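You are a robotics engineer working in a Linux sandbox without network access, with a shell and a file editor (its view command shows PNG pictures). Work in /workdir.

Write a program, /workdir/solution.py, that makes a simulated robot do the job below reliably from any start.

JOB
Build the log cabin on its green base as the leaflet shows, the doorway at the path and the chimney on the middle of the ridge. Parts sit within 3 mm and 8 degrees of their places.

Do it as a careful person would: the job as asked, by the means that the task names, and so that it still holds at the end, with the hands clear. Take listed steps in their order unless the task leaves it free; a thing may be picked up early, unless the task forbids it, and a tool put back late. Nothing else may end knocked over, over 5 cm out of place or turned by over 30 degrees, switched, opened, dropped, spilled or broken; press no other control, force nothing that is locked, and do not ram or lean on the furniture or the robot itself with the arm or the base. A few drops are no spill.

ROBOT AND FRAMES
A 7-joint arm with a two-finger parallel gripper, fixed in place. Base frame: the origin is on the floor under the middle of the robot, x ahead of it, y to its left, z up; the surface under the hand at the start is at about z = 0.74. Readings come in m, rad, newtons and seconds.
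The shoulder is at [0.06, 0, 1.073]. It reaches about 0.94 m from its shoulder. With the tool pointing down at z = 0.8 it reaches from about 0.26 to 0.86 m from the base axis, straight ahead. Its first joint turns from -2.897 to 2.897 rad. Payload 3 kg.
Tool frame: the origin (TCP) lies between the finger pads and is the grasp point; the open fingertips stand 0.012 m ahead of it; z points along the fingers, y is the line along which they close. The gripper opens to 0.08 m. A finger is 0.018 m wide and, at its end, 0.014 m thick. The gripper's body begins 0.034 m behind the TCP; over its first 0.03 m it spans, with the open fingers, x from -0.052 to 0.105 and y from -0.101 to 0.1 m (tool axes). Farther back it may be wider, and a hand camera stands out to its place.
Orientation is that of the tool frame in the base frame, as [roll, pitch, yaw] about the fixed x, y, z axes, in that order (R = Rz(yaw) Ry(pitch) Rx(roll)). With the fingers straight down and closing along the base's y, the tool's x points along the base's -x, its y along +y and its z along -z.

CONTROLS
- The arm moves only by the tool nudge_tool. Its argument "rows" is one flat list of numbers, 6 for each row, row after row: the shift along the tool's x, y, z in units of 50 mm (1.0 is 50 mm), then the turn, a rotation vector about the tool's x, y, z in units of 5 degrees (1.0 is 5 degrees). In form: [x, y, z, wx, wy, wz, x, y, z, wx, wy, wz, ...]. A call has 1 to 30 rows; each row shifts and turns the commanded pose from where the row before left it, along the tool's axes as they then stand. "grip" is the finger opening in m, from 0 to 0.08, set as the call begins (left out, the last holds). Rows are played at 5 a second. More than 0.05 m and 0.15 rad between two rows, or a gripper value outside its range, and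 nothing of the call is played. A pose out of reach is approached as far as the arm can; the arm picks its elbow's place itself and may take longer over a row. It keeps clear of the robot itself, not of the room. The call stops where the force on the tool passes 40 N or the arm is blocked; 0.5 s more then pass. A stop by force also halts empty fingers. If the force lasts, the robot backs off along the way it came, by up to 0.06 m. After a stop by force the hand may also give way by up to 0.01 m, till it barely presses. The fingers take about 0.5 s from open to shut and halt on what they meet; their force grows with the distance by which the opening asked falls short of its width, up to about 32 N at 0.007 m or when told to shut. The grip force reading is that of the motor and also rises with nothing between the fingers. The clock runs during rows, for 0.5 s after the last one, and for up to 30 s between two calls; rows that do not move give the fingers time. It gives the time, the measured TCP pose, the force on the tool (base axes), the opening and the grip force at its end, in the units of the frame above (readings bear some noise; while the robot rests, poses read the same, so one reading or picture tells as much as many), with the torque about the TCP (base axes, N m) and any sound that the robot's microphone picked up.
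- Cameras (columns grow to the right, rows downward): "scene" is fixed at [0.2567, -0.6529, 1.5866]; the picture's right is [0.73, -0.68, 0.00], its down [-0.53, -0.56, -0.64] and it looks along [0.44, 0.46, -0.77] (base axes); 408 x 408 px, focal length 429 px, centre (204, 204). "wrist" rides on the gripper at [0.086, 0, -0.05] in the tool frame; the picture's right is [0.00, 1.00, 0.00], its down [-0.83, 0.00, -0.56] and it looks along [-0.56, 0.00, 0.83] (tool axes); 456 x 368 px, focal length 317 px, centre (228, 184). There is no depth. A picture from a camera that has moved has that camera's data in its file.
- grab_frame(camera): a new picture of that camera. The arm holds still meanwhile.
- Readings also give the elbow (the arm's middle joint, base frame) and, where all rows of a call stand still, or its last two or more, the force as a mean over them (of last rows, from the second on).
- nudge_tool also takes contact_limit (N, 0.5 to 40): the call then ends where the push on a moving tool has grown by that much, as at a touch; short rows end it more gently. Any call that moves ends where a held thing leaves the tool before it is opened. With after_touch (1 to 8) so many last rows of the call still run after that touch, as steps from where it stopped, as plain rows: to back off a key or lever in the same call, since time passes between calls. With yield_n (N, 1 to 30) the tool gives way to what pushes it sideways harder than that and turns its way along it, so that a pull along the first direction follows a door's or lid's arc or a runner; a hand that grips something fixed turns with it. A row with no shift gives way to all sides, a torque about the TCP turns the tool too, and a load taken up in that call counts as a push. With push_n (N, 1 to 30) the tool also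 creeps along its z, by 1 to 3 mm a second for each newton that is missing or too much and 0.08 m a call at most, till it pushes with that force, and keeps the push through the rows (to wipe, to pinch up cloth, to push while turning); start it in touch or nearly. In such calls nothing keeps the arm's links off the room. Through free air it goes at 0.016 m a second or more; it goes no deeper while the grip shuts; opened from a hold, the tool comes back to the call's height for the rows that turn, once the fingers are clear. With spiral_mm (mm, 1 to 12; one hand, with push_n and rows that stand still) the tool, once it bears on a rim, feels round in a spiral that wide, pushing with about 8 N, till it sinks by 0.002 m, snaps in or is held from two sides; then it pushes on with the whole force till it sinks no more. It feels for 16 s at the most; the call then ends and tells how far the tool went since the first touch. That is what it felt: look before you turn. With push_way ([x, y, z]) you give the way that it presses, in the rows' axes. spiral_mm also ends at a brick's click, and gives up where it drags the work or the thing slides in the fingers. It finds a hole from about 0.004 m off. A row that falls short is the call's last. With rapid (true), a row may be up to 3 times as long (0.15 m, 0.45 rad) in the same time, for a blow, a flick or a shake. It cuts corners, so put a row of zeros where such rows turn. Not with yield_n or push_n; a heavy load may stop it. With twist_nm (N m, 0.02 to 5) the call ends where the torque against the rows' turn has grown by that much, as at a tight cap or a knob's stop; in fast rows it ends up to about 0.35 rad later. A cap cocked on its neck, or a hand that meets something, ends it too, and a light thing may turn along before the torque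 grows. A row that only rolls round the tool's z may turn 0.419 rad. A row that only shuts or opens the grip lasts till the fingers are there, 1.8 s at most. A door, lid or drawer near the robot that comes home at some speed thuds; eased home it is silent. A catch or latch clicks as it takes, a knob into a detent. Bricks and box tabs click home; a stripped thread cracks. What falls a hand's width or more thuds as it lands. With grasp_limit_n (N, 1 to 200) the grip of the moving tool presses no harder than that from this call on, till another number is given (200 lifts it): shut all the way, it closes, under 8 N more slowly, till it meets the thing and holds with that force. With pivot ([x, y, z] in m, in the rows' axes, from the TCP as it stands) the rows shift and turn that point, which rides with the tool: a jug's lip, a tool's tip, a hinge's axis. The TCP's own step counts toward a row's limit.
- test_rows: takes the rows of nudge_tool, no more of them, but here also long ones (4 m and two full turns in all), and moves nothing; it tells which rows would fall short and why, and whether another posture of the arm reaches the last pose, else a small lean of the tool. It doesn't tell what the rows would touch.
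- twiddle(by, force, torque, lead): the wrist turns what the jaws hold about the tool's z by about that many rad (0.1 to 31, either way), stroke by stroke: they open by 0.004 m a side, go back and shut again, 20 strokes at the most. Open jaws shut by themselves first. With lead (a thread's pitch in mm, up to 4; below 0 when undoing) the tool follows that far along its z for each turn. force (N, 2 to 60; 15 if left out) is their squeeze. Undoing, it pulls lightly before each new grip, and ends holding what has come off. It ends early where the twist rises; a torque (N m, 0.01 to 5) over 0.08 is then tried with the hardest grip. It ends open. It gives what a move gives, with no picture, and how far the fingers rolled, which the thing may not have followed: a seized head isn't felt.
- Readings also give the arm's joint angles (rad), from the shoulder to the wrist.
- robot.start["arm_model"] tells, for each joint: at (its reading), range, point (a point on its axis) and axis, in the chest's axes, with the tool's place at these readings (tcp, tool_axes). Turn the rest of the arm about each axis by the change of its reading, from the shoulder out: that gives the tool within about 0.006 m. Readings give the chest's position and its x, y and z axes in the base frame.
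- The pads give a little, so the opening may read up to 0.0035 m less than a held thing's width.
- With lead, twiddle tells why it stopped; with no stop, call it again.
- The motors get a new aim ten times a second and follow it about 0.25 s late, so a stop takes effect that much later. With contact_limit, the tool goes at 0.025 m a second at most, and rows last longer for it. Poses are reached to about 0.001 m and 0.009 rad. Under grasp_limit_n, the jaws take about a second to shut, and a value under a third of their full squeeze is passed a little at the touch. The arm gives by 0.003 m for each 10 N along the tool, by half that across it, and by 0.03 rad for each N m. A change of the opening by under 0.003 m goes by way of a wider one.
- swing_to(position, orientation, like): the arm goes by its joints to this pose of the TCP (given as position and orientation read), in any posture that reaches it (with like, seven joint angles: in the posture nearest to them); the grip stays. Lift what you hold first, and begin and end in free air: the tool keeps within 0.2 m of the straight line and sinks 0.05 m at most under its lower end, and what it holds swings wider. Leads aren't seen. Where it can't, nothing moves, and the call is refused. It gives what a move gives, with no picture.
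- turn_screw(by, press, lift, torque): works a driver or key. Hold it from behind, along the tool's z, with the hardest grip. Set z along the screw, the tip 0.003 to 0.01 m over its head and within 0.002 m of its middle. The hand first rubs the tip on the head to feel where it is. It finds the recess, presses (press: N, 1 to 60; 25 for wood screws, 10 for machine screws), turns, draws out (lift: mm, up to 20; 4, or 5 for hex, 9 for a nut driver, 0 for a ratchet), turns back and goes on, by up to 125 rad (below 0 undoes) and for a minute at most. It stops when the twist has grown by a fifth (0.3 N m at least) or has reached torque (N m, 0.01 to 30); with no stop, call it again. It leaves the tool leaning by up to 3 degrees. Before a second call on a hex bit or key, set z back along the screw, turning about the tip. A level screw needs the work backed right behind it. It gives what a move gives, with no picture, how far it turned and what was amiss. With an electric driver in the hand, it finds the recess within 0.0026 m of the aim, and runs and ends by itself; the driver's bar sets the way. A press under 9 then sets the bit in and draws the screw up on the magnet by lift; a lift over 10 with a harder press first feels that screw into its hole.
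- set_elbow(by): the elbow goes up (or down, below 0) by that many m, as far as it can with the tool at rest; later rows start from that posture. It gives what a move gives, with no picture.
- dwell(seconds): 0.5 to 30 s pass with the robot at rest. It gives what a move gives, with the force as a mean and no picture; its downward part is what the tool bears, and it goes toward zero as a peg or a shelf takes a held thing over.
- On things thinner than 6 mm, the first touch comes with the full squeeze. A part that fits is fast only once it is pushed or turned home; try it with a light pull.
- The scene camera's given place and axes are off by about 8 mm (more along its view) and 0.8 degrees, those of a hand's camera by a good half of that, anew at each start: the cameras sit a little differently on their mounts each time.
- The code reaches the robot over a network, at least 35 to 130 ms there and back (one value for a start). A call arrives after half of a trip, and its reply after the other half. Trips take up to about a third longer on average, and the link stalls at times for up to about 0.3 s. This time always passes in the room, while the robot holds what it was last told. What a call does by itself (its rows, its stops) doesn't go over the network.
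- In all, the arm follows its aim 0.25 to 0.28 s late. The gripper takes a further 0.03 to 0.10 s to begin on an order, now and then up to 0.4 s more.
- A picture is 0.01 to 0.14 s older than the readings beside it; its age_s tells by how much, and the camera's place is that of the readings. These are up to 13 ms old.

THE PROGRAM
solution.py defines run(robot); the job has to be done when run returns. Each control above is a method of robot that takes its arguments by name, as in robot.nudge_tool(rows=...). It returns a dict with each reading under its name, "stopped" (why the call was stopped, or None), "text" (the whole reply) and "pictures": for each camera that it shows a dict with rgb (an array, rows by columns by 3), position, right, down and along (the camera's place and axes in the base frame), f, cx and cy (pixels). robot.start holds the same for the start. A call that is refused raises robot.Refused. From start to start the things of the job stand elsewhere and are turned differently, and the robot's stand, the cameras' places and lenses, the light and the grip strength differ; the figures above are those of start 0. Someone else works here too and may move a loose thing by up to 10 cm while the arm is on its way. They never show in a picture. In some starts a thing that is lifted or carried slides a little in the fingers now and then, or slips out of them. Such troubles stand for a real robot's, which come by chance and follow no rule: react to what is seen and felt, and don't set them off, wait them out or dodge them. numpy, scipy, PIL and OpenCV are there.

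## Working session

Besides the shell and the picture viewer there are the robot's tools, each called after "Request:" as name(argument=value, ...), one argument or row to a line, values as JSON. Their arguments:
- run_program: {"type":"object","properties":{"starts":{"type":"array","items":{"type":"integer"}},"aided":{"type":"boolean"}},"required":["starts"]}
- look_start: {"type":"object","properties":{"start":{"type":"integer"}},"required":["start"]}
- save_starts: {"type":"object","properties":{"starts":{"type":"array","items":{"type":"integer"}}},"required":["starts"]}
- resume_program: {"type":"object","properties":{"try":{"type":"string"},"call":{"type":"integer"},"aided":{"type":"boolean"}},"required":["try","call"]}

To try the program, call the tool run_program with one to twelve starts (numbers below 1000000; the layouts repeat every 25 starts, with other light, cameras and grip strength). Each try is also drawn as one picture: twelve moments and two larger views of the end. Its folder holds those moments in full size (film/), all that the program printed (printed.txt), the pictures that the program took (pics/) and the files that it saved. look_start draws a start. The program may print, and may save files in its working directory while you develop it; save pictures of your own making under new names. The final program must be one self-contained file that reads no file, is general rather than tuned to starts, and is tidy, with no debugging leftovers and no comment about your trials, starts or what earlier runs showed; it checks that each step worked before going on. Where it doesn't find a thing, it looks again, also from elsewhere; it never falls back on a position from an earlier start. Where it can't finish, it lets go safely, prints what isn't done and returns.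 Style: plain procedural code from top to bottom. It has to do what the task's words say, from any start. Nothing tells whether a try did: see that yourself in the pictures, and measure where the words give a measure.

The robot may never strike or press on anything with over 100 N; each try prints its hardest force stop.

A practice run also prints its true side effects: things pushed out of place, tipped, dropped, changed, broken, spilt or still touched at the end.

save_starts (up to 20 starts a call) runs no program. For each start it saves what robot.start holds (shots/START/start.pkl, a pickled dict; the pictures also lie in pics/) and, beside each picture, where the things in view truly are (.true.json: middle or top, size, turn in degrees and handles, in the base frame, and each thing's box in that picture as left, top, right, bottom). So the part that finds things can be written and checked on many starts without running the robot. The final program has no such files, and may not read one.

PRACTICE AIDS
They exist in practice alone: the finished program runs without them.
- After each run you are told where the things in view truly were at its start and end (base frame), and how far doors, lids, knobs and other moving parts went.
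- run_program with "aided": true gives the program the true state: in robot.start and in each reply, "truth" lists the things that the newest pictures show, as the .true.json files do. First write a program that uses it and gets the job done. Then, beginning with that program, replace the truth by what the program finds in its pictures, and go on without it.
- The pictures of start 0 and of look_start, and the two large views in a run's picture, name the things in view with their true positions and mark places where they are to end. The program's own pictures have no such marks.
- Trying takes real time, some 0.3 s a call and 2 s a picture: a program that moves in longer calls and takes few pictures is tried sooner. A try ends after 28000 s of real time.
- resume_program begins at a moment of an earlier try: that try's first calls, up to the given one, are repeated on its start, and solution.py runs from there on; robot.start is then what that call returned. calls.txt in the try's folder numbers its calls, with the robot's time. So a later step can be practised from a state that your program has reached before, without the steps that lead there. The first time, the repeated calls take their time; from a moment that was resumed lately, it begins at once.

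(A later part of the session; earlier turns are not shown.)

Request:
run_program(
  starts=[150,151,153,154,157,158,159,160,162,163,164,167],
)

```text
start 150: the program ran to its end; ended at 786 s after 456 calls; force stops 0; side effects: none; picture: runs/046_start150/film.png
truly, at the start (base frame, m): cabin base middle [0.694, -0.036, 0.757], turned -92.0 degrees; side wall log middle [0.533, 0.307, 0.758], turned -108.0 degrees; side wall log middle [0.603, 0.265, 0.759], turned -91.0 degrees; side wall log middle [0.648, 0.264, 0.759], turned -91.0 degrees; side wall log middle [0.693, 0.264, 0.759], turned -91.0 degrees; side wall log middle [0.738, 0.263, 0.759], turned -91.0 degrees; side wall log middle [0.858, 0.252, 0.755], turned 35.0 degrees; door log middle [0.566, 0.156, 0.759], turned 115.0 degrees; end wall log middle [0.5, -0.203, 0.75], turned 102.0 degrees; door log middle [0.619, 0.124, 0.759], turned 0.0 degrees; end wall log middle [0.602, -0.229, 0.759], turned -90.0 degrees; door log middle [0.699, 0.119, 0.759], turned -91.0 degrees; end wall log middle [0.647, -0.229, 0.759], turned -90.0 degrees; door log middle [0.753, 0.129, 0.759], turned 56.0 degrees; end wall log middle [0.692, -0.229, 0.759], turned -90.0 degrees; cabin gable middle [0.737, -0.229, 0.77], turned -90.0 degrees
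truly, at the end (base frame, m): cabin base middle [0.694, -0.036, 0.757], turned -92.0 degrees; side wall log middle [0.71, 0.003, 0.803], turned 178.0 degrees; side wall log middle [0.708, -0.077, 0.803], turned 178.0 degrees; side wall log middle [0.708, -0.077, 0.822], turned 178.0 degrees; side wall log middle [0.71, 0.004, 0.783], turned 178.0 degrees; side wall log middle [0.708, -0.076, 0.783], turned 178.0 degrees; side wall log middle [0.71, 0.003, 0.822], turned -2.0 degrees; door log middle [0.637, -0.074, 0.793], turned 88.0 degrees; end wall log middle [0.638, -0.035, 0.812], turned 89.0 degrees; door log middle [0.637, -0.074, 0.774], turned -92.0 degrees; end wall log middle [0.78, -0.039, 0.774], turned -92.0 degrees; door log middle [0.639, 0.005, 0.793], turned -92.0 degrees; end wall log middle [0.78, -0.039, 0.793], turned -91.0 degrees; door log middle [0.639, 0.006, 0.774], turned 88.0 degrees; end wall log middle [0.78, -0.039, 0.812], turned -91.0 degrees; cabin gable middle [0.779, -0.039, 0.843], turned -92.0 degrees
The cabin is built.

start 151: the program ran to its end; ended at 807 s after 484 calls; force stops 0; side effects: none; picture: runs/046_start151/film.png
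truly, at the start (base frame, m): cabin base middle [0.67, 0.015, 0.757], turned -90.0 degrees; side wall log middle [0.593, 0.328, 0.759], turned -89.0 degrees; side wall log middle [0.638, 0.328, 0.759], turned -89.0 degrees; side wall log middle [0.683, 0.329, 0.759], turned -89.0 degrees; side wall log middle [0.728, 0.329, 0.759], turned -89.0 degrees; side wall log middle [0.773, 0.329, 0.759], turned -89.0 degrees; end wall log middle [0.46, -0.095, 0.75], turned 69.0 degrees; door log middle [0.622, 0.161, 0.759], turned -31.0 degrees; end wall log middle [0.602, -0.179, 0.759], turned -90.0 degrees; door log middle [0.677, 0.158, 0.759], turned -70.0 degrees; end wall log middle [0.647, -0.179, 0.759], turned -90.0 degrees; door log middle [0.733, 0.159, 0.759], turned -165.0 degrees; end wall log middle [0.692, -0.179, 0.759], turned -90.0 degrees; cabin gable middle [0.412, -0.241, 0.762], turned 97.0 degrees; roof panel middle [0.694, -0.309, 0.76], turned 0.0 degrees; cabin gable middle [0.784, -0.237, 0.77], turned 170.0 degrees
truly, at the end (base frame, m): cabin base middle [0.67, 0.015, 0.757], turned -90.0 degrees; side wall log middle [0.685, -0.025, 0.822], turned 0.0 degrees; side wall log middle [0.685, 0.054, 0.803], turned 180.0 degrees; side wall log middle [0.685, 0.054, 0.783], turned 180.0 degrees; side wall log middle [0.686, -0.026, 0.783], turned 180.0 degrees; side wall log middle [0.685, -0.026, 0.803], turned 180.0 degrees; side wall log middle [0.685, 0.055, 0.822], turned -180.0 degrees; door log middle [0.614, 0.054, 0.793], turned 90.0 degrees; end wall log middle [0.614, 0.015, 0.812], turned 90.0 degrees; door log middle [0.615, -0.026, 0.793], turned -90.0 degrees; end wall log middle [0.757, 0.014, 0.793], turned -90.0 degrees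; door log middle [0.614, -0.025, 0.774], turned -90.0 degrees; end wall log middle [0.756, 0.015, 0.812], turned -90.0 degrees; door log middle [0.614, 0.055, 0.774], turned 90.0 degrees; end wall log middle [0.756, 0.014, 0.774], turned -90.0 degrees; cabin gable middle [0.756, 0.016, 0.843], turned 90.0 degrees
The cabin is built.

start 153: the program ran to its end; ended at 746 s after 439 calls; force stops 0; side effects: none; picture: runs/046_start153/film.png
truly, at the start (base frame, m): cabin base middle [0.688, -0.037, 0.757], turned -84.0 degrees; side wall log middle [0.488, 0.258, 0.756], turned 174.0 degrees; side wall log middle [0.601, 0.275, 0.759], turned -92.0 degrees; side wall log middle [0.645, 0.274, 0.759], turned -92.0 degrees; side wall log middle [0.69, 0.273, 0.759], turned -92.0 degrees; side wall log middle [0.735, 0.271, 0.759], turned -92.0 degrees; side wall log middle [0.78, 0.27, 0.759], turned -92.0 degrees; door log middle [0.48, 0.146, 0.75], turned 78.0 degrees; end wall log middle [0.557, -0.229, 0.759], turned -90.0 degrees; door log middle [0.603, 0.119, 0.759], turned -141.0 degrees; end wall log middle [0.602, -0.25, 0.759], turned 96.0 degrees; door log middle [0.695, 0.128, 0.759], turned -92.0 degrees; end wall log middle [0.647, -0.229, 0.759], turned -90.0 degrees; door log middle [0.757, 0.127, 0.759], turned -92.0 degrees; end wall log middle [0.692, -0.229, 0.759], turned -90.0 degrees; cabin gable middle [0.466, -0.186, 0.762], turned -68.0 degrees
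truly, at the end (base frame, m): cabin base middle [0.688, -0.037, 0.757], turned -84.0 degrees; side wall log middle [0.699, 0.004, 0.803], turned -174.0 degrees; side wall log middle [0.706, -0.076, 0.822], turned -174.0 degrees; side wall log middle [0.699, 0.005, 0.783], turned -174.0 degrees; side wall log middle [0.707, -0.075, 0.783], turned -174.0 degrees; side wall log middle [0.707, -0.075, 0.803], turned -174.0 degrees; side wall log middle [0.698, 0.004, 0.822], turned -174.0 degrees; door log middle [0.628, -0.003, 0.793], turned 96.0 degrees; end wall log middle [0.632, -0.043, 0.812], turned -84.0 degrees; door log middle [0.636, -0.083, 0.793], turned 96.0 degrees; end wall log middle [0.774, -0.028, 0.774], turned 96.0 degrees; door log middle [0.628, -0.003, 0.774], turned -84.0 degrees; end wall log middle [0.774, -0.028, 0.793], turned -84.0 degrees; door log middle [0.636, -0.082, 0.774], turned -84.0 degrees; end wall log middle [0.773, -0.028, 0.812], turned -84.0 degrees; cabin gable middle [0.773, -0.029, 0.843], turned 96.0 degrees
The cabin is built.

start 154: the program ran to its end; ended at 2023 s after 981 calls; force stops 0; side effects: none; picture: runs/046_start154/film.png
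truly, at the start (base frame, m): cabin base middle [0.62, -0.085, 0.757], turned -90.0 degrees; side wall log middle [0.436, 0.223, 0.755], turned -160.0 degrees; side wall log middle [0.553, 0.213, 0.759], turned -90.0 degrees; side wall log middle [0.598, 0.213, 0.759], turned -90.0 degrees; side wall log middle [0.643, 0.213, 0.759], turned -90.0 degrees; side wall log middle [0.688, 0.213, 0.759], turned -90.0 degrees; side wall log middle [0.733, 0.213, 0.759], turned -90.0 degrees; door log middle [0.473, 0.064, 0.755], turned -12.0 degrees; end wall log middle [0.49, -0.237, 0.759], turned 123.0 degrees; door log middle [0.605, 0.037, 0.759], turned -3.0 degrees; end wall log middle [0.552, -0.279, 0.759], turned -90.0 degrees; door log middle [0.704, 0.089, 0.759], turned 124.0 degrees; end wall log middle [0.599, -0.295, 0.759], turned 80.0 degrees; door log middle [0.772, 0.093, 0.75], turned 88.0 degrees; end wall log middle [0.642, -0.279, 0.759], turned -90.0 degrees; cabin gable middle [0.687, -0.279, 0.77], turned -90.0 degrees
truly, at the end (base frame, m): cabin base middle [0.62, -0.085, 0.757], turned -90.0 degrees; side wall log middle [0.635, -0.124, 0.803], turned 180.0 degrees; side wall log middle [0.635, -0.045, 0.822], turned 180.0 degrees; side wall log middle [0.635, -0.044, 0.783], turned -180.0 degrees; side wall log middle [0.636, -0.125, 0.783], turned -180.0 degrees; side wall log middle [0.635, -0.044, 0.803], turned 180.0 degrees; door log middle [0.564, -0.044, 0.793], turned -91.0 degrees; end wall log middle [0.706, -0.085, 0.774], turned -90.0 degrees; door log middle [0.564, -0.045, 0.774], turned -90.0 degrees; end wall log middle [0.707, -0.084, 0.793], turned -90.0 degrees; door log middle [0.564, -0.124, 0.793], turned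 90.0 degrees; end wall log middle [0.564, -0.084, 0.812], turned 90.0 degrees; door log middle [0.564, -0.125, 0.774], turned 90.0 degrees; end wall log middle [0.706, -0.085, 0.812], turned -90.0 degrees; cabin gable middle [0.564, -0.085, 0.843], turned -90.0 degrees; roof panel middle [0.635, -0.052, 0.853], turned 0.0 degrees
The cabin is built.

start 157: the program ran to its end; ended at 971 s after 579 calls; force stops 1, the hardest at 40 N; side effects: none; picture: runs/046_start157/film.png
truly, at the start (base frame, m): cabin base middle [0.608, -0.089, 0.757], turned -86.0 degrees; side wall log middle [0.478, 0.237, 0.758], turned 118.0 degrees; side wall log middle [0.552, 0.218, 0.759], turned -91.0 degrees; side wall log middle [0.597, 0.217, 0.759], turned -91.0 degrees; side wall log middle [0.639, 0.248, 0.759], turned -97.0 degrees; side wall log middle [0.687, 0.216, 0.759], turned -91.0 degrees; side wall log middle [0.796, 0.258, 0.755], turned 45.0 degrees; door log middle [0.493, 0.102, 0.759], turned 31.0 degrees; end wall log middle [0.507, -0.279, 0.759], turned -90.0 degrees; door log middle [0.573, 0.058, 0.759], turned 144.0 degrees; end wall log middle [0.552, -0.279, 0.759], turned -90.0 degrees; door log middle [0.632, 0.086, 0.759], turned -101.0 degrees; end wall log middle [0.597, -0.279, 0.759], turned -90.0 degrees; door log middle [0.694, 0.058, 0.759], turned -91.0 degrees; end wall log middle [0.642, -0.279, 0.759], turned -90.0 degrees; cabin gable middle [0.416, -0.269, 0.762], turned 90.0 degrees
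truly, at the end (base frame, m): cabin base middle [0.544, -0.099, 0.757], turned -87.0 degrees; side wall log middle [0.557, -0.058, 0.783], turned 3.0 degrees; side wall log middle [0.561, -0.138, 0.783], turned -177.0 degrees; side wall log middle [0.557, -0.057, 0.822], turned -177.0 degrees; side wall log middle [0.561, -0.137, 0.822], turned -177.0 degrees; side wall log middle [0.562, -0.138, 0.803], turned -177.0 degrees; side wall log middle [0.556, -0.058, 0.803], turned 3.0 degrees; door log middle [0.491, -0.142, 0.793], turned -87.0 degrees; end wall log middle [0.63, -0.094, 0.812], turned -86.0 degrees; door log middle [0.486, -0.063, 0.774], turned 93.0 degrees; end wall log middle [0.488, -0.102, 0.812], turned -87.0 degrees; door log middle [0.49, -0.142, 0.774], turned -87.0 degrees; end wall log middle [0.63, -0.094, 0.774], turned -87.0 degrees; door log middle [0.486, -0.063, 0.793], turned -86.0 degrees; end wall log middle [0.63, -0.094, 0.793], turned -86.0 degrees; cabin gable middle [0.63, -0.093, 0.843], turned 93.0 degrees
The cabin is built.

start 158: the program ran to its end; ended at 781 s after 456 calls; force stops 0; side effects: none; picture: runs/046_start158/film.png
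truly, at the start (base frame, m): cabin base middle [0.624, -0.094, 0.757], turned -87.0 degrees; side wall log middle [0.453, 0.237, 0.754], turned -114.0 degrees; side wall log middle [0.553, 0.213, 0.759], turned -90.0 degrees; side wall log middle [0.598, 0.213, 0.759], turned -90.0 degrees; side wall log middle [0.648, 0.273, 0.759], turned -88.0 degrees; side wall log middle [0.688, 0.213, 0.759], turned -90.0 degrees; side wall log middle [0.733, 0.213, 0.759], turned -90.0 degrees; door log middle [0.475, 0.114, 0.75], turned -92.0 degrees; end wall log middle [0.475, -0.298, 0.757], turned -143.0 degrees; door log middle [0.58, 0.086, 0.759], turned 92.0 degrees; end wall log middle [0.553, -0.279, 0.759], turned -90.0 degrees; door log middle [0.627, 0.055, 0.759], turned -3.0 degrees; end wall log middle [0.598, -0.279, 0.759], turned -90.0 degrees; door log middle [0.757, 0.085, 0.755], turned 18.0 degrees; end wall log middle [0.643, -0.279, 0.759], turned -90.0 degrees; cabin gable middle [0.688, -0.279, 0.77], turned -90.0 degrees
truly, at the end (base frame, m): cabin base middle [0.624, -0.094, 0.757], turned -87.0 degrees; side wall log middle [0.641, -0.133, 0.783], turned -177.0 degrees; side wall log middle [0.638, -0.053, 0.803], turned -177.0 degrees; side wall log middle [0.641, -0.133, 0.803], turned -177.0 degrees; side wall log middle [0.638, -0.053, 0.822], turned -177.0 degrees; side wall log middle [0.638, -0.053, 0.783], turned -178.0 degrees; door log middle [0.571, -0.137, 0.793], turned -87.0 degrees; end wall log middle [0.711, -0.09, 0.793], turned -87.0 degrees; end wall log middle [0.569, -0.096, 0.812], turned -87.0 degrees; door log middle [0.566, -0.056, 0.774], turned -88.0 degrees; end wall log middle [0.711, -0.09, 0.774],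 turned -87.0 degrees; door log middle [0.567, -0.056, 0.793], turned 93.0 degrees; end wall log middle [0.71, -0.089, 0.812], turned -87.0 degrees; cabin gable middle [0.711, -0.089, 0.843], turned -88.0 degrees; roof panel middle [0.638, -0.059, 0.853], turned 2.0 degrees; cabin gable middle [0.569, -0.095, 0.843], turned -88.0 degrees
The cabin is built.

start 159: the program ran to its end; ended at 1379 s after 461 calls; force stops 0; side effects: none; picture: runs/046_start159/film.png
truly, at the start (base frame, m): cabin base middle [0.665, -0.099, 0.757], turned -88.0 degrees; side wall log middle [0.548, 0.2, 0.759], turned -85.0 degrees; side wall log middle [0.593, 0.204, 0.759], turned -85.0 degrees; side wall log middle [0.638, 0.208, 0.759], turned -85.0 degrees; side wall log middle [0.682, 0.212, 0.759], turned -85.0 degrees; side wall log middle [0.727, 0.216, 0.759], turned -85.0 degrees; side wall log middle [0.772, 0.22, 0.759], turned -85.0 degrees; door log middle [0.462, 0.08, 0.75], turned -90.0 degrees; end wall log middle [0.475, -0.257, 0.75], turned -76.0 degrees; door log middle [0.614, 0.045, 0.759], turned 147.0 degrees; end wall log middle [0.607, -0.292, 0.759], turned -91.0 degrees; door log middle [0.704, 0.069, 0.759], turned -85.0 degrees; end wall log middle [0.652, -0.293, 0.759], turned -91.0 degrees; door log middle [0.766, 0.075, 0.759], turned -85.0 degrees; end wall log middle [0.697, -0.293, 0.759], turned -91.0 degrees; cabin gable middle [0.562, -0.475, 0.77], turned -94.0 degrees
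truly, at the end (base frame, m): cabin base middle [0.665, -0.099, 0.757], turned -88.0 degrees; side wall log middle [0.682, -0.139, 0.803], turned -178.0 degrees; side wall log middle [0.679, -0.059, 0.822], turned -178.0 degrees; side wall log middle [0.679, -0.059, 0.803], turned -178.0 degrees; side wall log middle [0.682, -0.138, 0.783], turned -178.0 degrees; side wall log middle [0.679, -0.058, 0.783], turned -178.0 degrees; side wall log middle [0.682, -0.139, 0.822], turned -178.0 degrees; door log middle [0.611, -0.141, 0.793], turned -88.0 degrees; end wall log middle [0.752, -0.096, 0.774], turned 92.0 degrees; door log middle [0.608, -0.06, 0.793], turned 92.0 degrees; end wall log middle [0.609, -0.101, 0.812], turned -88.0 degrees; door log middle [0.611, -0.141, 0.774], turned -88.0 degrees; end wall log middle [0.751, -0.096, 0.812], turned -88.0 degrees; door log middle [0.608, -0.061, 0.774], turned -88.0 degrees; end wall log middle [0.752, -0.096, 0.793], turned -88.0 degrees; cabin gable middle [0.752, -0.097, 0.843], turned -88.0 degrees
Not done. Still to be placed: roof panel, chimney

start 160: the program ran to its end; ended at 981 s after 585 calls; force stops 0; side effects: none; picture: runs/046_start160/film.png
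truly, at the start (base frame, m): cabin base middle [0.493, 0.52, 0.757], turned -40.0 degrees; side wall log middle [0.272, 0.715, 0.759], turned -45.0 degrees; side wall log middle [0.303, 0.746, 0.759], turned -45.0 degrees; side wall log middle [0.335, 0.778, 0.759], turned -45.0 degrees; side wall log middle [0.367, 0.81, 0.759], turned -45.0 degrees; end wall log middle [0.437, 0.26, 0.75], turned 112.0 degrees; end wall log middle [0.576, 0.357, 0.759], turned 143.0 degrees; door log middle [0.401, 0.641, 0.759], turned 31.0 degrees; end wall log middle [0.62, 0.367, 0.759], turned -45.0 degrees; door log middle [0.479, 0.707, 0.759], turned 172.0 degrees; end wall log middle [0.651, 0.399, 0.759], turned -45.0 degrees; cabin gable middle [0.683, 0.431, 0.77], turned -45.0 degrees; roof panel middle [0.744, 0.308, 0.76], turned 45.0 degrees; cabin gable middle [0.715, 0.462, 0.77], turned -45.0 degrees; roof panel middle [0.846, 0.207, 0.758], turned -135.0 degrees; chimney middle [0.652, 0.197, 0.77], turned -37.0 degrees
truly, at the end (base frame, m): cabin base middle [0.493, 0.52, 0.757], turned -40.0 degrees; side wall log middle [0.534, 0.506, 0.783], turned -130.0 degrees; side wall log middle [0.533, 0.506, 0.803], turned -130.0 degrees; side wall log middle [0.472, 0.557, 0.783], turned -130.0 degrees; side wall log middle [0.472, 0.557, 0.822], turned -130.0 degrees; side wall log middle [0.472, 0.557, 0.803], turned -130.0 degrees; door log middle [0.427, 0.502, 0.774], turned -40.0 degrees; end wall log middle [0.548, 0.586, 0.774], turned 140.0 degrees; door log middle [0.488, 0.451, 0.793], turned -40.0 degrees; end wall log middle [0.457, 0.477, 0.812], turned 140.0 degrees; end wall log middle [0.548, 0.586, 0.812], turned -40.0 degrees; door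 log middle [0.427, 0.502, 0.793], turned 140.0 degrees; end wall log middle [0.548, 0.586, 0.793], turned -40.0 degrees; cabin gable middle [0.548, 0.586, 0.843], turned -40.0 degrees; roof panel middle [0.477, 0.554, 0.853], turned 50.0 degrees; cabin gable middle [0.456, 0.477, 0.843], turned -40.0 degrees
The cabin is built.

start 162: the program ran to its end; ended at 875 s after 519 calls; force stops 0; side effects: none; picture: runs/046_start162/film.png
truly, at the start (base frame, m): cabin base middle [0.615, 0.417, 0.757], turned -49.0 degrees; side wall log middle [0.349, 0.577, 0.759], turned -44.0 degrees; side wall log middle [0.38, 0.61, 0.759], turned -44.0 degrees; side wall log middle [0.411, 0.643, 0.759], turned -44.0 degrees; side wall log middle [0.442, 0.675, 0.759], turned -44.0 degrees; side wall log middle [0.461, 0.722, 0.759], turned -45.0 degrees; end wall log middle [0.597, 0.147, 0.75], turned -44.0 degrees; door log middle [0.479, 0.504, 0.759], turned -44.0 degrees; end wall log middle [0.694, 0.229, 0.759], turned -45.0 degrees; door log middle [0.546, 0.54, 0.759], turned 5.0 degrees; end wall log middle [0.726, 0.261, 0.759], turned -45.0 degrees; door log middle [0.564, 0.594, 0.759], turned -44.0 degrees; end wall log middle [0.758, 0.292, 0.759], turned -45.0 degrees; cabin gable middle [0.789, 0.324, 0.77], turned -45.0 degrees; roof panel middle [0.851, 0.202, 0.76], turned 45.0 degrees; cabin gable middle [0.821, 0.356, 0.77], turned -45.0 degrees
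truly, at the end (base frame, m): cabin base middle [0.615, 0.417, 0.757], turned -49.0 degrees; side wall log middle [0.653, 0.397, 0.803], turned 41.0 degrees; side wall log middle [0.6, 0.456, 0.803], turned -139.0 degrees; side wall log middle [0.6, 0.457, 0.783], turned -139.0 degrees; side wall log middle [0.652, 0.396, 0.783], turned -139.0 degrees; side wall log middle [0.653, 0.396, 0.822], turned -139.0 degrees; side wall log middle [0.6, 0.456, 0.822], turned -139.0 degrees; door log middle [0.599, 0.35, 0.793], turned -49.0 degrees; end wall log middle [0.573, 0.38, 0.812], turned -48.0 degrees; door log middle [0.546, 0.41, 0.774], turned -50.0 degrees; end wall log middle [0.68, 0.473, 0.793], turned -49.0 degrees; door log middle [0.598, 0.349, 0.774], turned -49.0 degrees; end wall log middle [0.679, 0.473, 0.774], turned -49.0 degrees; door log middle [0.546, 0.41, 0.793], turned -49.0 degrees; end wall log middle [0.68, 0.473, 0.812], turned -48.0 degrees; cabin gable middle [0.68, 0.473, 0.843], turned -50.0 degrees
The cabin is built.

start 163: the program ran to its end; ended at 913 s after 518 calls; force stops 0; side effects: none; picture: runs/046_start163/film.png
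truly, at the start (base frame, m): cabin base middle [0.479, 0.57, 0.757], turned -41.0 degrees; side wall log middle [0.127, 0.543, 0.75], turned -53.0 degrees; side wall log middle [0.205, 0.718, 0.759], turned -45.0 degrees; side wall log middle [0.237, 0.75, 0.759], turned -45.0 degrees; side wall log middle [0.245, 0.806, 0.759], turned -54.0 degrees; side wall log middle [0.3, 0.814, 0.759], turned -45.0 degrees; side wall log middle [0.344, 0.829, 0.759], turned 138.0 degrees; door log middle [0.159, 0.598, 0.75], turned 161.0 degrees; end wall log middle [0.522, 0.344, 0.759], turned -45.0 degrees; door log middle [0.321, 0.634, 0.759], turned 70.0 degrees; end wall log middle [0.554, 0.375, 0.759], turned -45.0 degrees; door log middle [0.376, 0.686, 0.759], turned -45.0 degrees; end wall log middle [0.586, 0.407, 0.759], turned -45.0 degrees; door log middle [0.429, 0.706, 0.759], turned 159.0 degrees; end wall log middle [0.618, 0.439, 0.759], turned -45.0 degrees; cabin gable middle [0.65, 0.47, 0.77], turned -45.0 degrees
truly, at the end (base frame, m): cabin base middle [0.479, 0.57, 0.757], turned -41.0 degrees; side wall log middle [0.519, 0.554, 0.783], turned -131.0 degrees; side wall log middle [0.459, 0.607, 0.783], turned -131.0 degrees; side wall log middle [0.52, 0.554, 0.803], turned -131.0 degrees; side wall log middle [0.46, 0.607, 0.803], turned -131.0 degrees; side wall log middle [0.46, 0.608, 0.822], turned -132.0 degrees; door log middle [0.412, 0.554, 0.774], turned 139.0 degrees; end wall log middle [0.537, 0.634, 0.812], turned -42.0 degrees; end wall log middle [0.536, 0.634, 0.793], turned -41.0 degrees; end wall log middle [0.442, 0.528, 0.812], turned -42.0 degrees; door log middle [0.412, 0.554, 0.793], turned 138.0 degrees; end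 wall log middle [0.536, 0.634, 0.774], turned -41.0 degrees; cabin gable middle [0.537, 0.634, 0.843], turned -42.0 degrees; roof panel middle [0.465, 0.603, 0.853], turned 48.0 degrees; cabin gable middle [0.442, 0.528, 0.843], turned -42.0 degrees; roof panel middle [0.515, 0.56, 0.853], turned 48.0 degrees
The cabin is built.

start 164: the program ran to its end; ended at 864 s after 508 calls; force stops 0; side effects: none; picture: runs/046_start164/film.png
truly, at the start (base frame, m): cabin base middle [0.668, -0.036, 0.757], turned -87.0 degrees; side wall log middle [0.442, 0.25, 0.75], turned 79.0 degrees; side wall log middle [0.592, 0.259, 0.759], turned -88.0 degrees; side wall log middle [0.637, 0.26, 0.759], turned -88.0 degrees; side wall log middle [0.682, 0.262, 0.759], turned -88.0 degrees; side wall log middle [0.727, 0.263, 0.759], turned -88.0 degrees; side wall log middle [0.772, 0.265, 0.759], turned -88.0 degrees; door log middle [0.555, 0.112, 0.759], turned 27.0 degrees; end wall log middle [0.563, -0.251, 0.759], turned -87.0 degrees; door log middle [0.665, 0.122, 0.759], turned -43.0 degrees; end wall log middle [0.598, -0.253, 0.759], turned -92.0 degrees; door log middle [0.715, 0.093, 0.759], turned 100.0 degrees; end wall log middle [0.653, -0.246, 0.759], turned -87.0 degrees; door log middle [0.787, 0.101, 0.759], turned -3.0 degrees; end wall log middle [0.698, -0.244, 0.759], turned -87.0 degrees; cabin gable middle [0.383, -0.193, 0.762], turned -173.0 degrees
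truly, at the end (base frame, m): cabin base middle [0.668, -0.036, 0.757], turned -87.0 degrees; side wall log middle [0.685, -0.074, 0.822], turned 2.0 degrees; side wall log middle [0.682, 0.005, 0.803], turned -178.0 degrees; side wall log middle [0.681, 0.005, 0.783], turned -177.0 degrees; side wall log middle [0.685, -0.075, 0.783], turned -178.0 degrees; side wall log middle [0.685, -0.075, 0.803], turned -178.0 degrees; side wall log middle [0.681, 0.006, 0.822], turned -178.0 degrees; door log middle [0.614, -0.078, 0.774], turned -87.0 degrees; end wall log middle [0.612, -0.038, 0.812], turned -87.0 degrees; door log middle [0.61, 0.002, 0.774], turned -87.0 degrees; end wall log middle [0.754, -0.032, 0.812], turned -87.0 degrees; door log middle [0.614, -0.078, 0.793], turned 93.0 degrees; end wall log middle [0.754, -0.032, 0.793], turned -87.0 degrees; door log middle [0.61, 0.001, 0.793], turned 92.0 degrees; end wall log middle [0.754, -0.032, 0.774], turned -87.0 degrees; cabin gable middle [0.754, -0.031, 0.843], turned -88.0 degrees
The cabin is built.

start 167: the program ran to its end; ended at 881 s after 500 calls; force stops 0; side effects: none; picture: runs/046_start167/film.png
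truly, at the start (base frame, m): cabin base middle [0.534, 0.484, 0.757], turned -45.0 degrees; side wall log middle [0.253, 0.602, 0.759], turned -50.0 degrees; side wall log middle [0.275, 0.655, 0.759], turned -47.0 degrees; side wall log middle [0.308, 0.686, 0.759], turned -47.0 degrees; side wall log middle [0.341, 0.716, 0.759], turned -47.0 degrees; side wall log middle [0.374, 0.747, 0.759], turned -47.0 degrees; side wall log middle [0.406, 0.778, 0.759], turned -47.0 degrees; door log middle [0.23, 0.493, 0.75], turned 171.0 degrees; end wall log middle [0.589, 0.241, 0.759], turned -32.0 degrees; door log middle [0.385, 0.532, 0.759], turned 61.0 degrees; end wall log middle [0.59, 0.315, 0.759], turned -37.0 degrees; door log middle [0.447, 0.631, 0.759], turned 6.0 degrees; end wall log middle [0.655, 0.331, 0.759], turned -45.0 degrees; door log middle [0.526, 0.655, 0.759], turned -150.0 degrees; end wall log middle [0.687, 0.363, 0.759], turned -45.0 degrees; cabin gable middle [0.448, 0.224, 0.762], turned -45.0 degrees
truly, at the end (base frame, m): cabin base middle [0.534, 0.484, 0.757], turned -45.0 degrees; side wall log middle [0.573, 0.467, 0.783], turned -135.0 degrees; side wall log middle [0.516, 0.523, 0.783], turned -135.0 degrees; side wall log middle [0.573, 0.466, 0.803], turned -135.0 degrees; side wall log middle [0.516, 0.523, 0.803], turned -135.0 degrees; side wall log middle [0.573, 0.466, 0.822], turned -135.0 degrees; side wall log middle [0.516, 0.523, 0.822], turned -135.0 degrees; end wall log middle [0.595, 0.545, 0.793], turned -45.0 degrees; door log middle [0.466, 0.473, 0.774], turned -45.0 degrees; end wall log middle [0.494, 0.444, 0.812], turned -45.0 degrees; end wall log middle [0.595, 0.545, 0.774], turned -45.0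 degrees; door log middle [0.466, 0.473, 0.793], turned -45.0 degrees; end wall log middle [0.594, 0.545, 0.812], turned -45.0 degrees; cabin gable middle [0.594, 0.545, 0.843], turned -45.0 degrees; roof panel middle [0.521, 0.519, 0.853], turned 45.0 degrees; cabin gable middle [0.494, 0.445, 0.843], turned -45.0 degrees
The cabin is built.
```

```bash
cd /workdir; cp -r src tmp/src_046; cat > ev.sh <<'E'
#!/bin/bash
# very compact event list
for r in "$@"; do echo "== $r"; /workdir/lg.sh $r | grep -v "^cal\|^found\|^END" | sed 's/ c[0-9]*=[0-9]*//g; s/ h[0-9]*=[0-9]*//g; s/ ?[0-9]*//g; s/ \(seen\|miss\|gone\) [a-z ]*\[[^]]*\] [0-9.]*//g; s/ leaning [a-z 0-9.-]*\[[^]]*\]//g; s/ k[0-9]*=[0-9]*//g; s/SHORT \[[^]]*\] \[[^]]*\]//g; s/stopped in row [0-9]*: the held thing left t[a-z]*//g' | cut -c1-150 | grep "\*\|DROP\|block\|FOLL\|FORCE\|WRONG" | tr '\n' ';' | cut -c1-${N:-1500}; echo; done
E
chmod +x ev.sh; N=3500 ./ev.sh 046_start154 046_start157 046_start159; grep -v "^~" runs/046_start159/log.txt | tail -32 | cut -c1-200
```

```text
== 046_start154
9s t416 (552,213):   DROPPED 433.4 [564.1 168.7 888.8] 0.0;13s t588 (554,195) up-0.0,1.0*:(2/1) aside S-0.2;13s t642 (601,194) up1.0,0.0*: aside(3/0) S0.6;17r t847 (705,-559)*:(3/1);17r t860 (702,-556)*: stroke [-1.9 -1.2 -3.7] [0.5, 1.5, 4.0];17r t963 (653,-569)*: stroke [0.1 -0.9 -3.4] [1.0, -2.0, 3.5];17r t1025 (556,-571)*: aside(1/7) S-0.1;18c t1108 (474,-381):   DROPPED 1129.2 [629. -108.9 971.4] 0.0;18c t1140 (720,-194) up-1.0,0.0*: stroke [31.3 29.2 -16.2] [-2.4, -0.1, 2.8] stopped in row 29: the force on the tool changed by as much;18c t1178 (714,-199) up-1.0,-0.0*: stroke [19.7 3.9 -8.2] [-0.2, -1.2, 0.4];18c t1228 (697,-210) up-1.0,0.0*: stroke [0.8 1.1 -11.2] [0.1, -0.2, -0.6];18c t1260 (683,-220) up-1.0,0.0*: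 stroke [-0.8 -0.6 -1.9] [-0.3, 0.0, -0.4];18c t1289 (665,-228) up-1.0,0.0*: stroke [1.6 0.3 -4.5] [-0.6, 0.1, 0.4];18c t1318 (663,-238) up-1.0,0.0*: stroke [-0.83 0.6 -0.19] [-0.6, 2.3, 4.8];18c t1345 (654,-246) up-1.0,0.0*: aside(1/6) S-0.1;18c t1387 (583,-285) up-1.0,0.0*:(4/5);18c t1403 (584,-283) up-1.0,-0.0*:(4/5);18c t1413 (582,-287) up1.0,-0.0*: aside S0.7;18c t1458 (583,-285): S2.9 S2.6 S2.6 S2.8 S2.8 S2.7 S3.4 S1.9 WRONG [17];17c t1549 (635,-83)*: aside S-0.9;17r t1588 (636,-115) up0.0,0.5: S-1.0(2/0)(2/0)(2/0) WRONG [15, 17];15r t1639 (635,-49) up0.0,-0.5*: aside S-0.0;15r t1680 (634,-115) up0.0,0.5*: aside S0.3;15g t1724 (564,-82): S-0.2 WRONG [14];14g t1766 (706,-81)*: aside S-0.1;

== 046_start157
17c t707 (454,-474) up0.0,1.0*: aside(1/6) S2.3;17r t767 (549,-560)*: FORCE 796.9 stopped in row 13: the force on the tool passed its limit at 40 N (the readings are from after the stop); the comman;17r t804 (534,-554)*: aside(0/7) S-0.2;17r t847 (609,-365):   DROPPED 866.2 [580.7 -274.1 958.6] 0.0;

== 046_start159
12s t460 (593,203):   DROPPED 480.8 [654. 2.7 904.1] 0.0002;17r t677 (693,-593)*:(6/3);17r t709 (696,-599)*:(6/3);17r t733 (694,-593)*:(6/3);17r t763 (696,-599)*:(7/3);17r t791 (694,-593)*:(7/3);17r t820 (698,-600)*:(7/3);17r t846 (694,-593)*:(7/3);17r t873 (698,-600)*:(7/3);17r t902 (694,-593)*:(6/3);17r t928 (696,-599)*:(6/3);17r t957 (694,-593)*:(6/3);17r t987 (697,-599)*:(6/3);17r t1015 (694,-593)*:(7/3);17r t1044 (698,-600)*:(7/3);17r t1080 (694,-593)*:(6/3);17r t1109 (697,-599)*:(7/3);17r t1136 (694,-593)*:(7/3);17r t1164 (698,-600)*:(7/3);17r t1189 (694,-593)*:(7/3);17r t1219 (697,-600)*:(7/3);17r t1251 (693,-593)*:(6/3);17r t1279 (697,-599)*:(6/3);17r t1308 (694,-593)*:(7/3);17r t1336 (698,-600)*:(7/3);

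   83 close [2.6 -5.9 -2.6 0.3 -1.3 2.9] 0.67
17 roof panel t 928.9 from [696.6 -599.4 749.3] [0.02 0.01 1.] stroke [-120. -10. 0.] [0.23 -0.67 -0.71]
   84 close [-2.2 6.2 2.7 -0.3 1.3 -2.9] 0.83
17 roof panel t 957.9 from [694.1 -593.4 751.9] [0. -0. 1.] stroke [-120. -10. -0.] [0.32 -0.47 -0.82]
   85 close [3.5 -6.3 -2.9 0. -1.2 2.7] 0.69
17 roof panel t 987.0 from [697.6 -599.7 749.] [0.02 -0. 1.] stroke [-120. -10. -0.] [0.23 -0.67 -0.71]
   86 close [-3.1 6.3 3. -0. 1.2 -2.7] 0.83
17 roof panel t 1015.8 from [694.2 -593.5 751.9] [0. -0. 1.] stroke [-120. -10. -0.] [0.32 -0.47 -0.82]
   87 close [4.1 -6.6 -2.8 -0. -1.2 2.6] 0.67
17 roof panel t 1044.1 from [698.2 -600.2 749.1] [0.02 -0. 1.] stroke [-120. -10. 0.] [0.23 -0.67 -0.71]
   88 close [-3.5 7. 2.9 0. 1.2 -2.7] 0.82
17 roof panel t 1080.7 from [694.4 -593.3 751.9] [0. -0. 1.] stroke [-120. -10. 0.] [0.32 -0.47 -0.82]
   89 close [3.1 -6.5 -2.7 0.1 -1.2 2.7] 0.67
17 roof panel t 1109.7 from [697.5 -599.8 749.2] [0.02 0. 1.] stroke [-120. -10. 0.] [0.23 -0.67 -0.71]
   90 close [-3.2 6.7 2.7 -0.1 1.2 -2.7] 0.83
17 roof panel t 1136.8 from [694. -593.3 751.9] [0. -0. 1.] stroke [-120. -10. 0.] [0.32 -0.47 -0.82]
   91 close [4. -6.7 -3. -0.1 -1.2 2.7] 0.68
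17 roof panel t 1164.4 from [698. -600. 748.9] [0.02 -0. 1.] stroke [-120. -10. 0.] [0.23 -0.67 -0.71]
   92 close [-3.5 6.6 3.1 0.1 1.2 -2.7] 0.83
17 roof panel t 1189.2 from [694.1 -593.5 751.9] [0. -0. 1.] stroke [-120. -10. 0.] [0.32 -0.47 -0.82]
   93 close [3.7 -6.6 -2.8 0. -1.2 2.7] 0.68
17 roof panel t 1219.2 from [697.7 -600.2 749.1] [0.02 0. 1.] stroke [-120. -10. 0.] [0.23 -0.67 -0.71]
   94 close [-3.5 6.9 2.9 -0. 1.2 -2.7] 0.83
17 roof panel t 1251.9 from [693.9 -593.4 751.9] [0. -0. 1.] stroke [-120. -10. 0.] [0.32 -0.47 -0.82]
   95 close [3.4 -6.5 -3. 0.2 -1.3 2.9] 0.68
17 roof panel t 1279.7 from [697.2 -599.9 748.9] [0.02 0. 1.] stroke [-120. -10. 0.] [0.23 -0.67 -0.71]
   96 close [-2.9 6.4 3. -0.2 1.3 -2.9] 0.83
17 roof panel t 1308.2 from [694. -593.6 751.9] [0. -0. 1.] stroke [-120. -10. 0.] [0.32 -0.47 -0.82]
   97 close [4.3 -6.6 -2.9 -0.1 -1.2 2.7] 0.68
17 roof panel t 1336.5 from [698.2 -600.3 749.] [0.02 -0. 1.] stroke [-120. -10. 0.] [0.23 -0.67 -0.71]
   98 close [-3.4 7. 2.9 0.1 1.3 -2.7] 0.82
END 1379.1 end 0.48 [-0.2 0.2 0.] 0.9 | end 0.46 [-0.5 -0.3 -0.4] 1.1 | side 0.63 [0.3 -0.4 -0.1] 0.5 | side 0.49 [1. 2.1 -1.6] 0.1 | gabl 0.77 [-0.7 -0.3 0.3] 0.1 | gabl 0.83 [0.3 0.1 0.1] 0.2 | roof
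```

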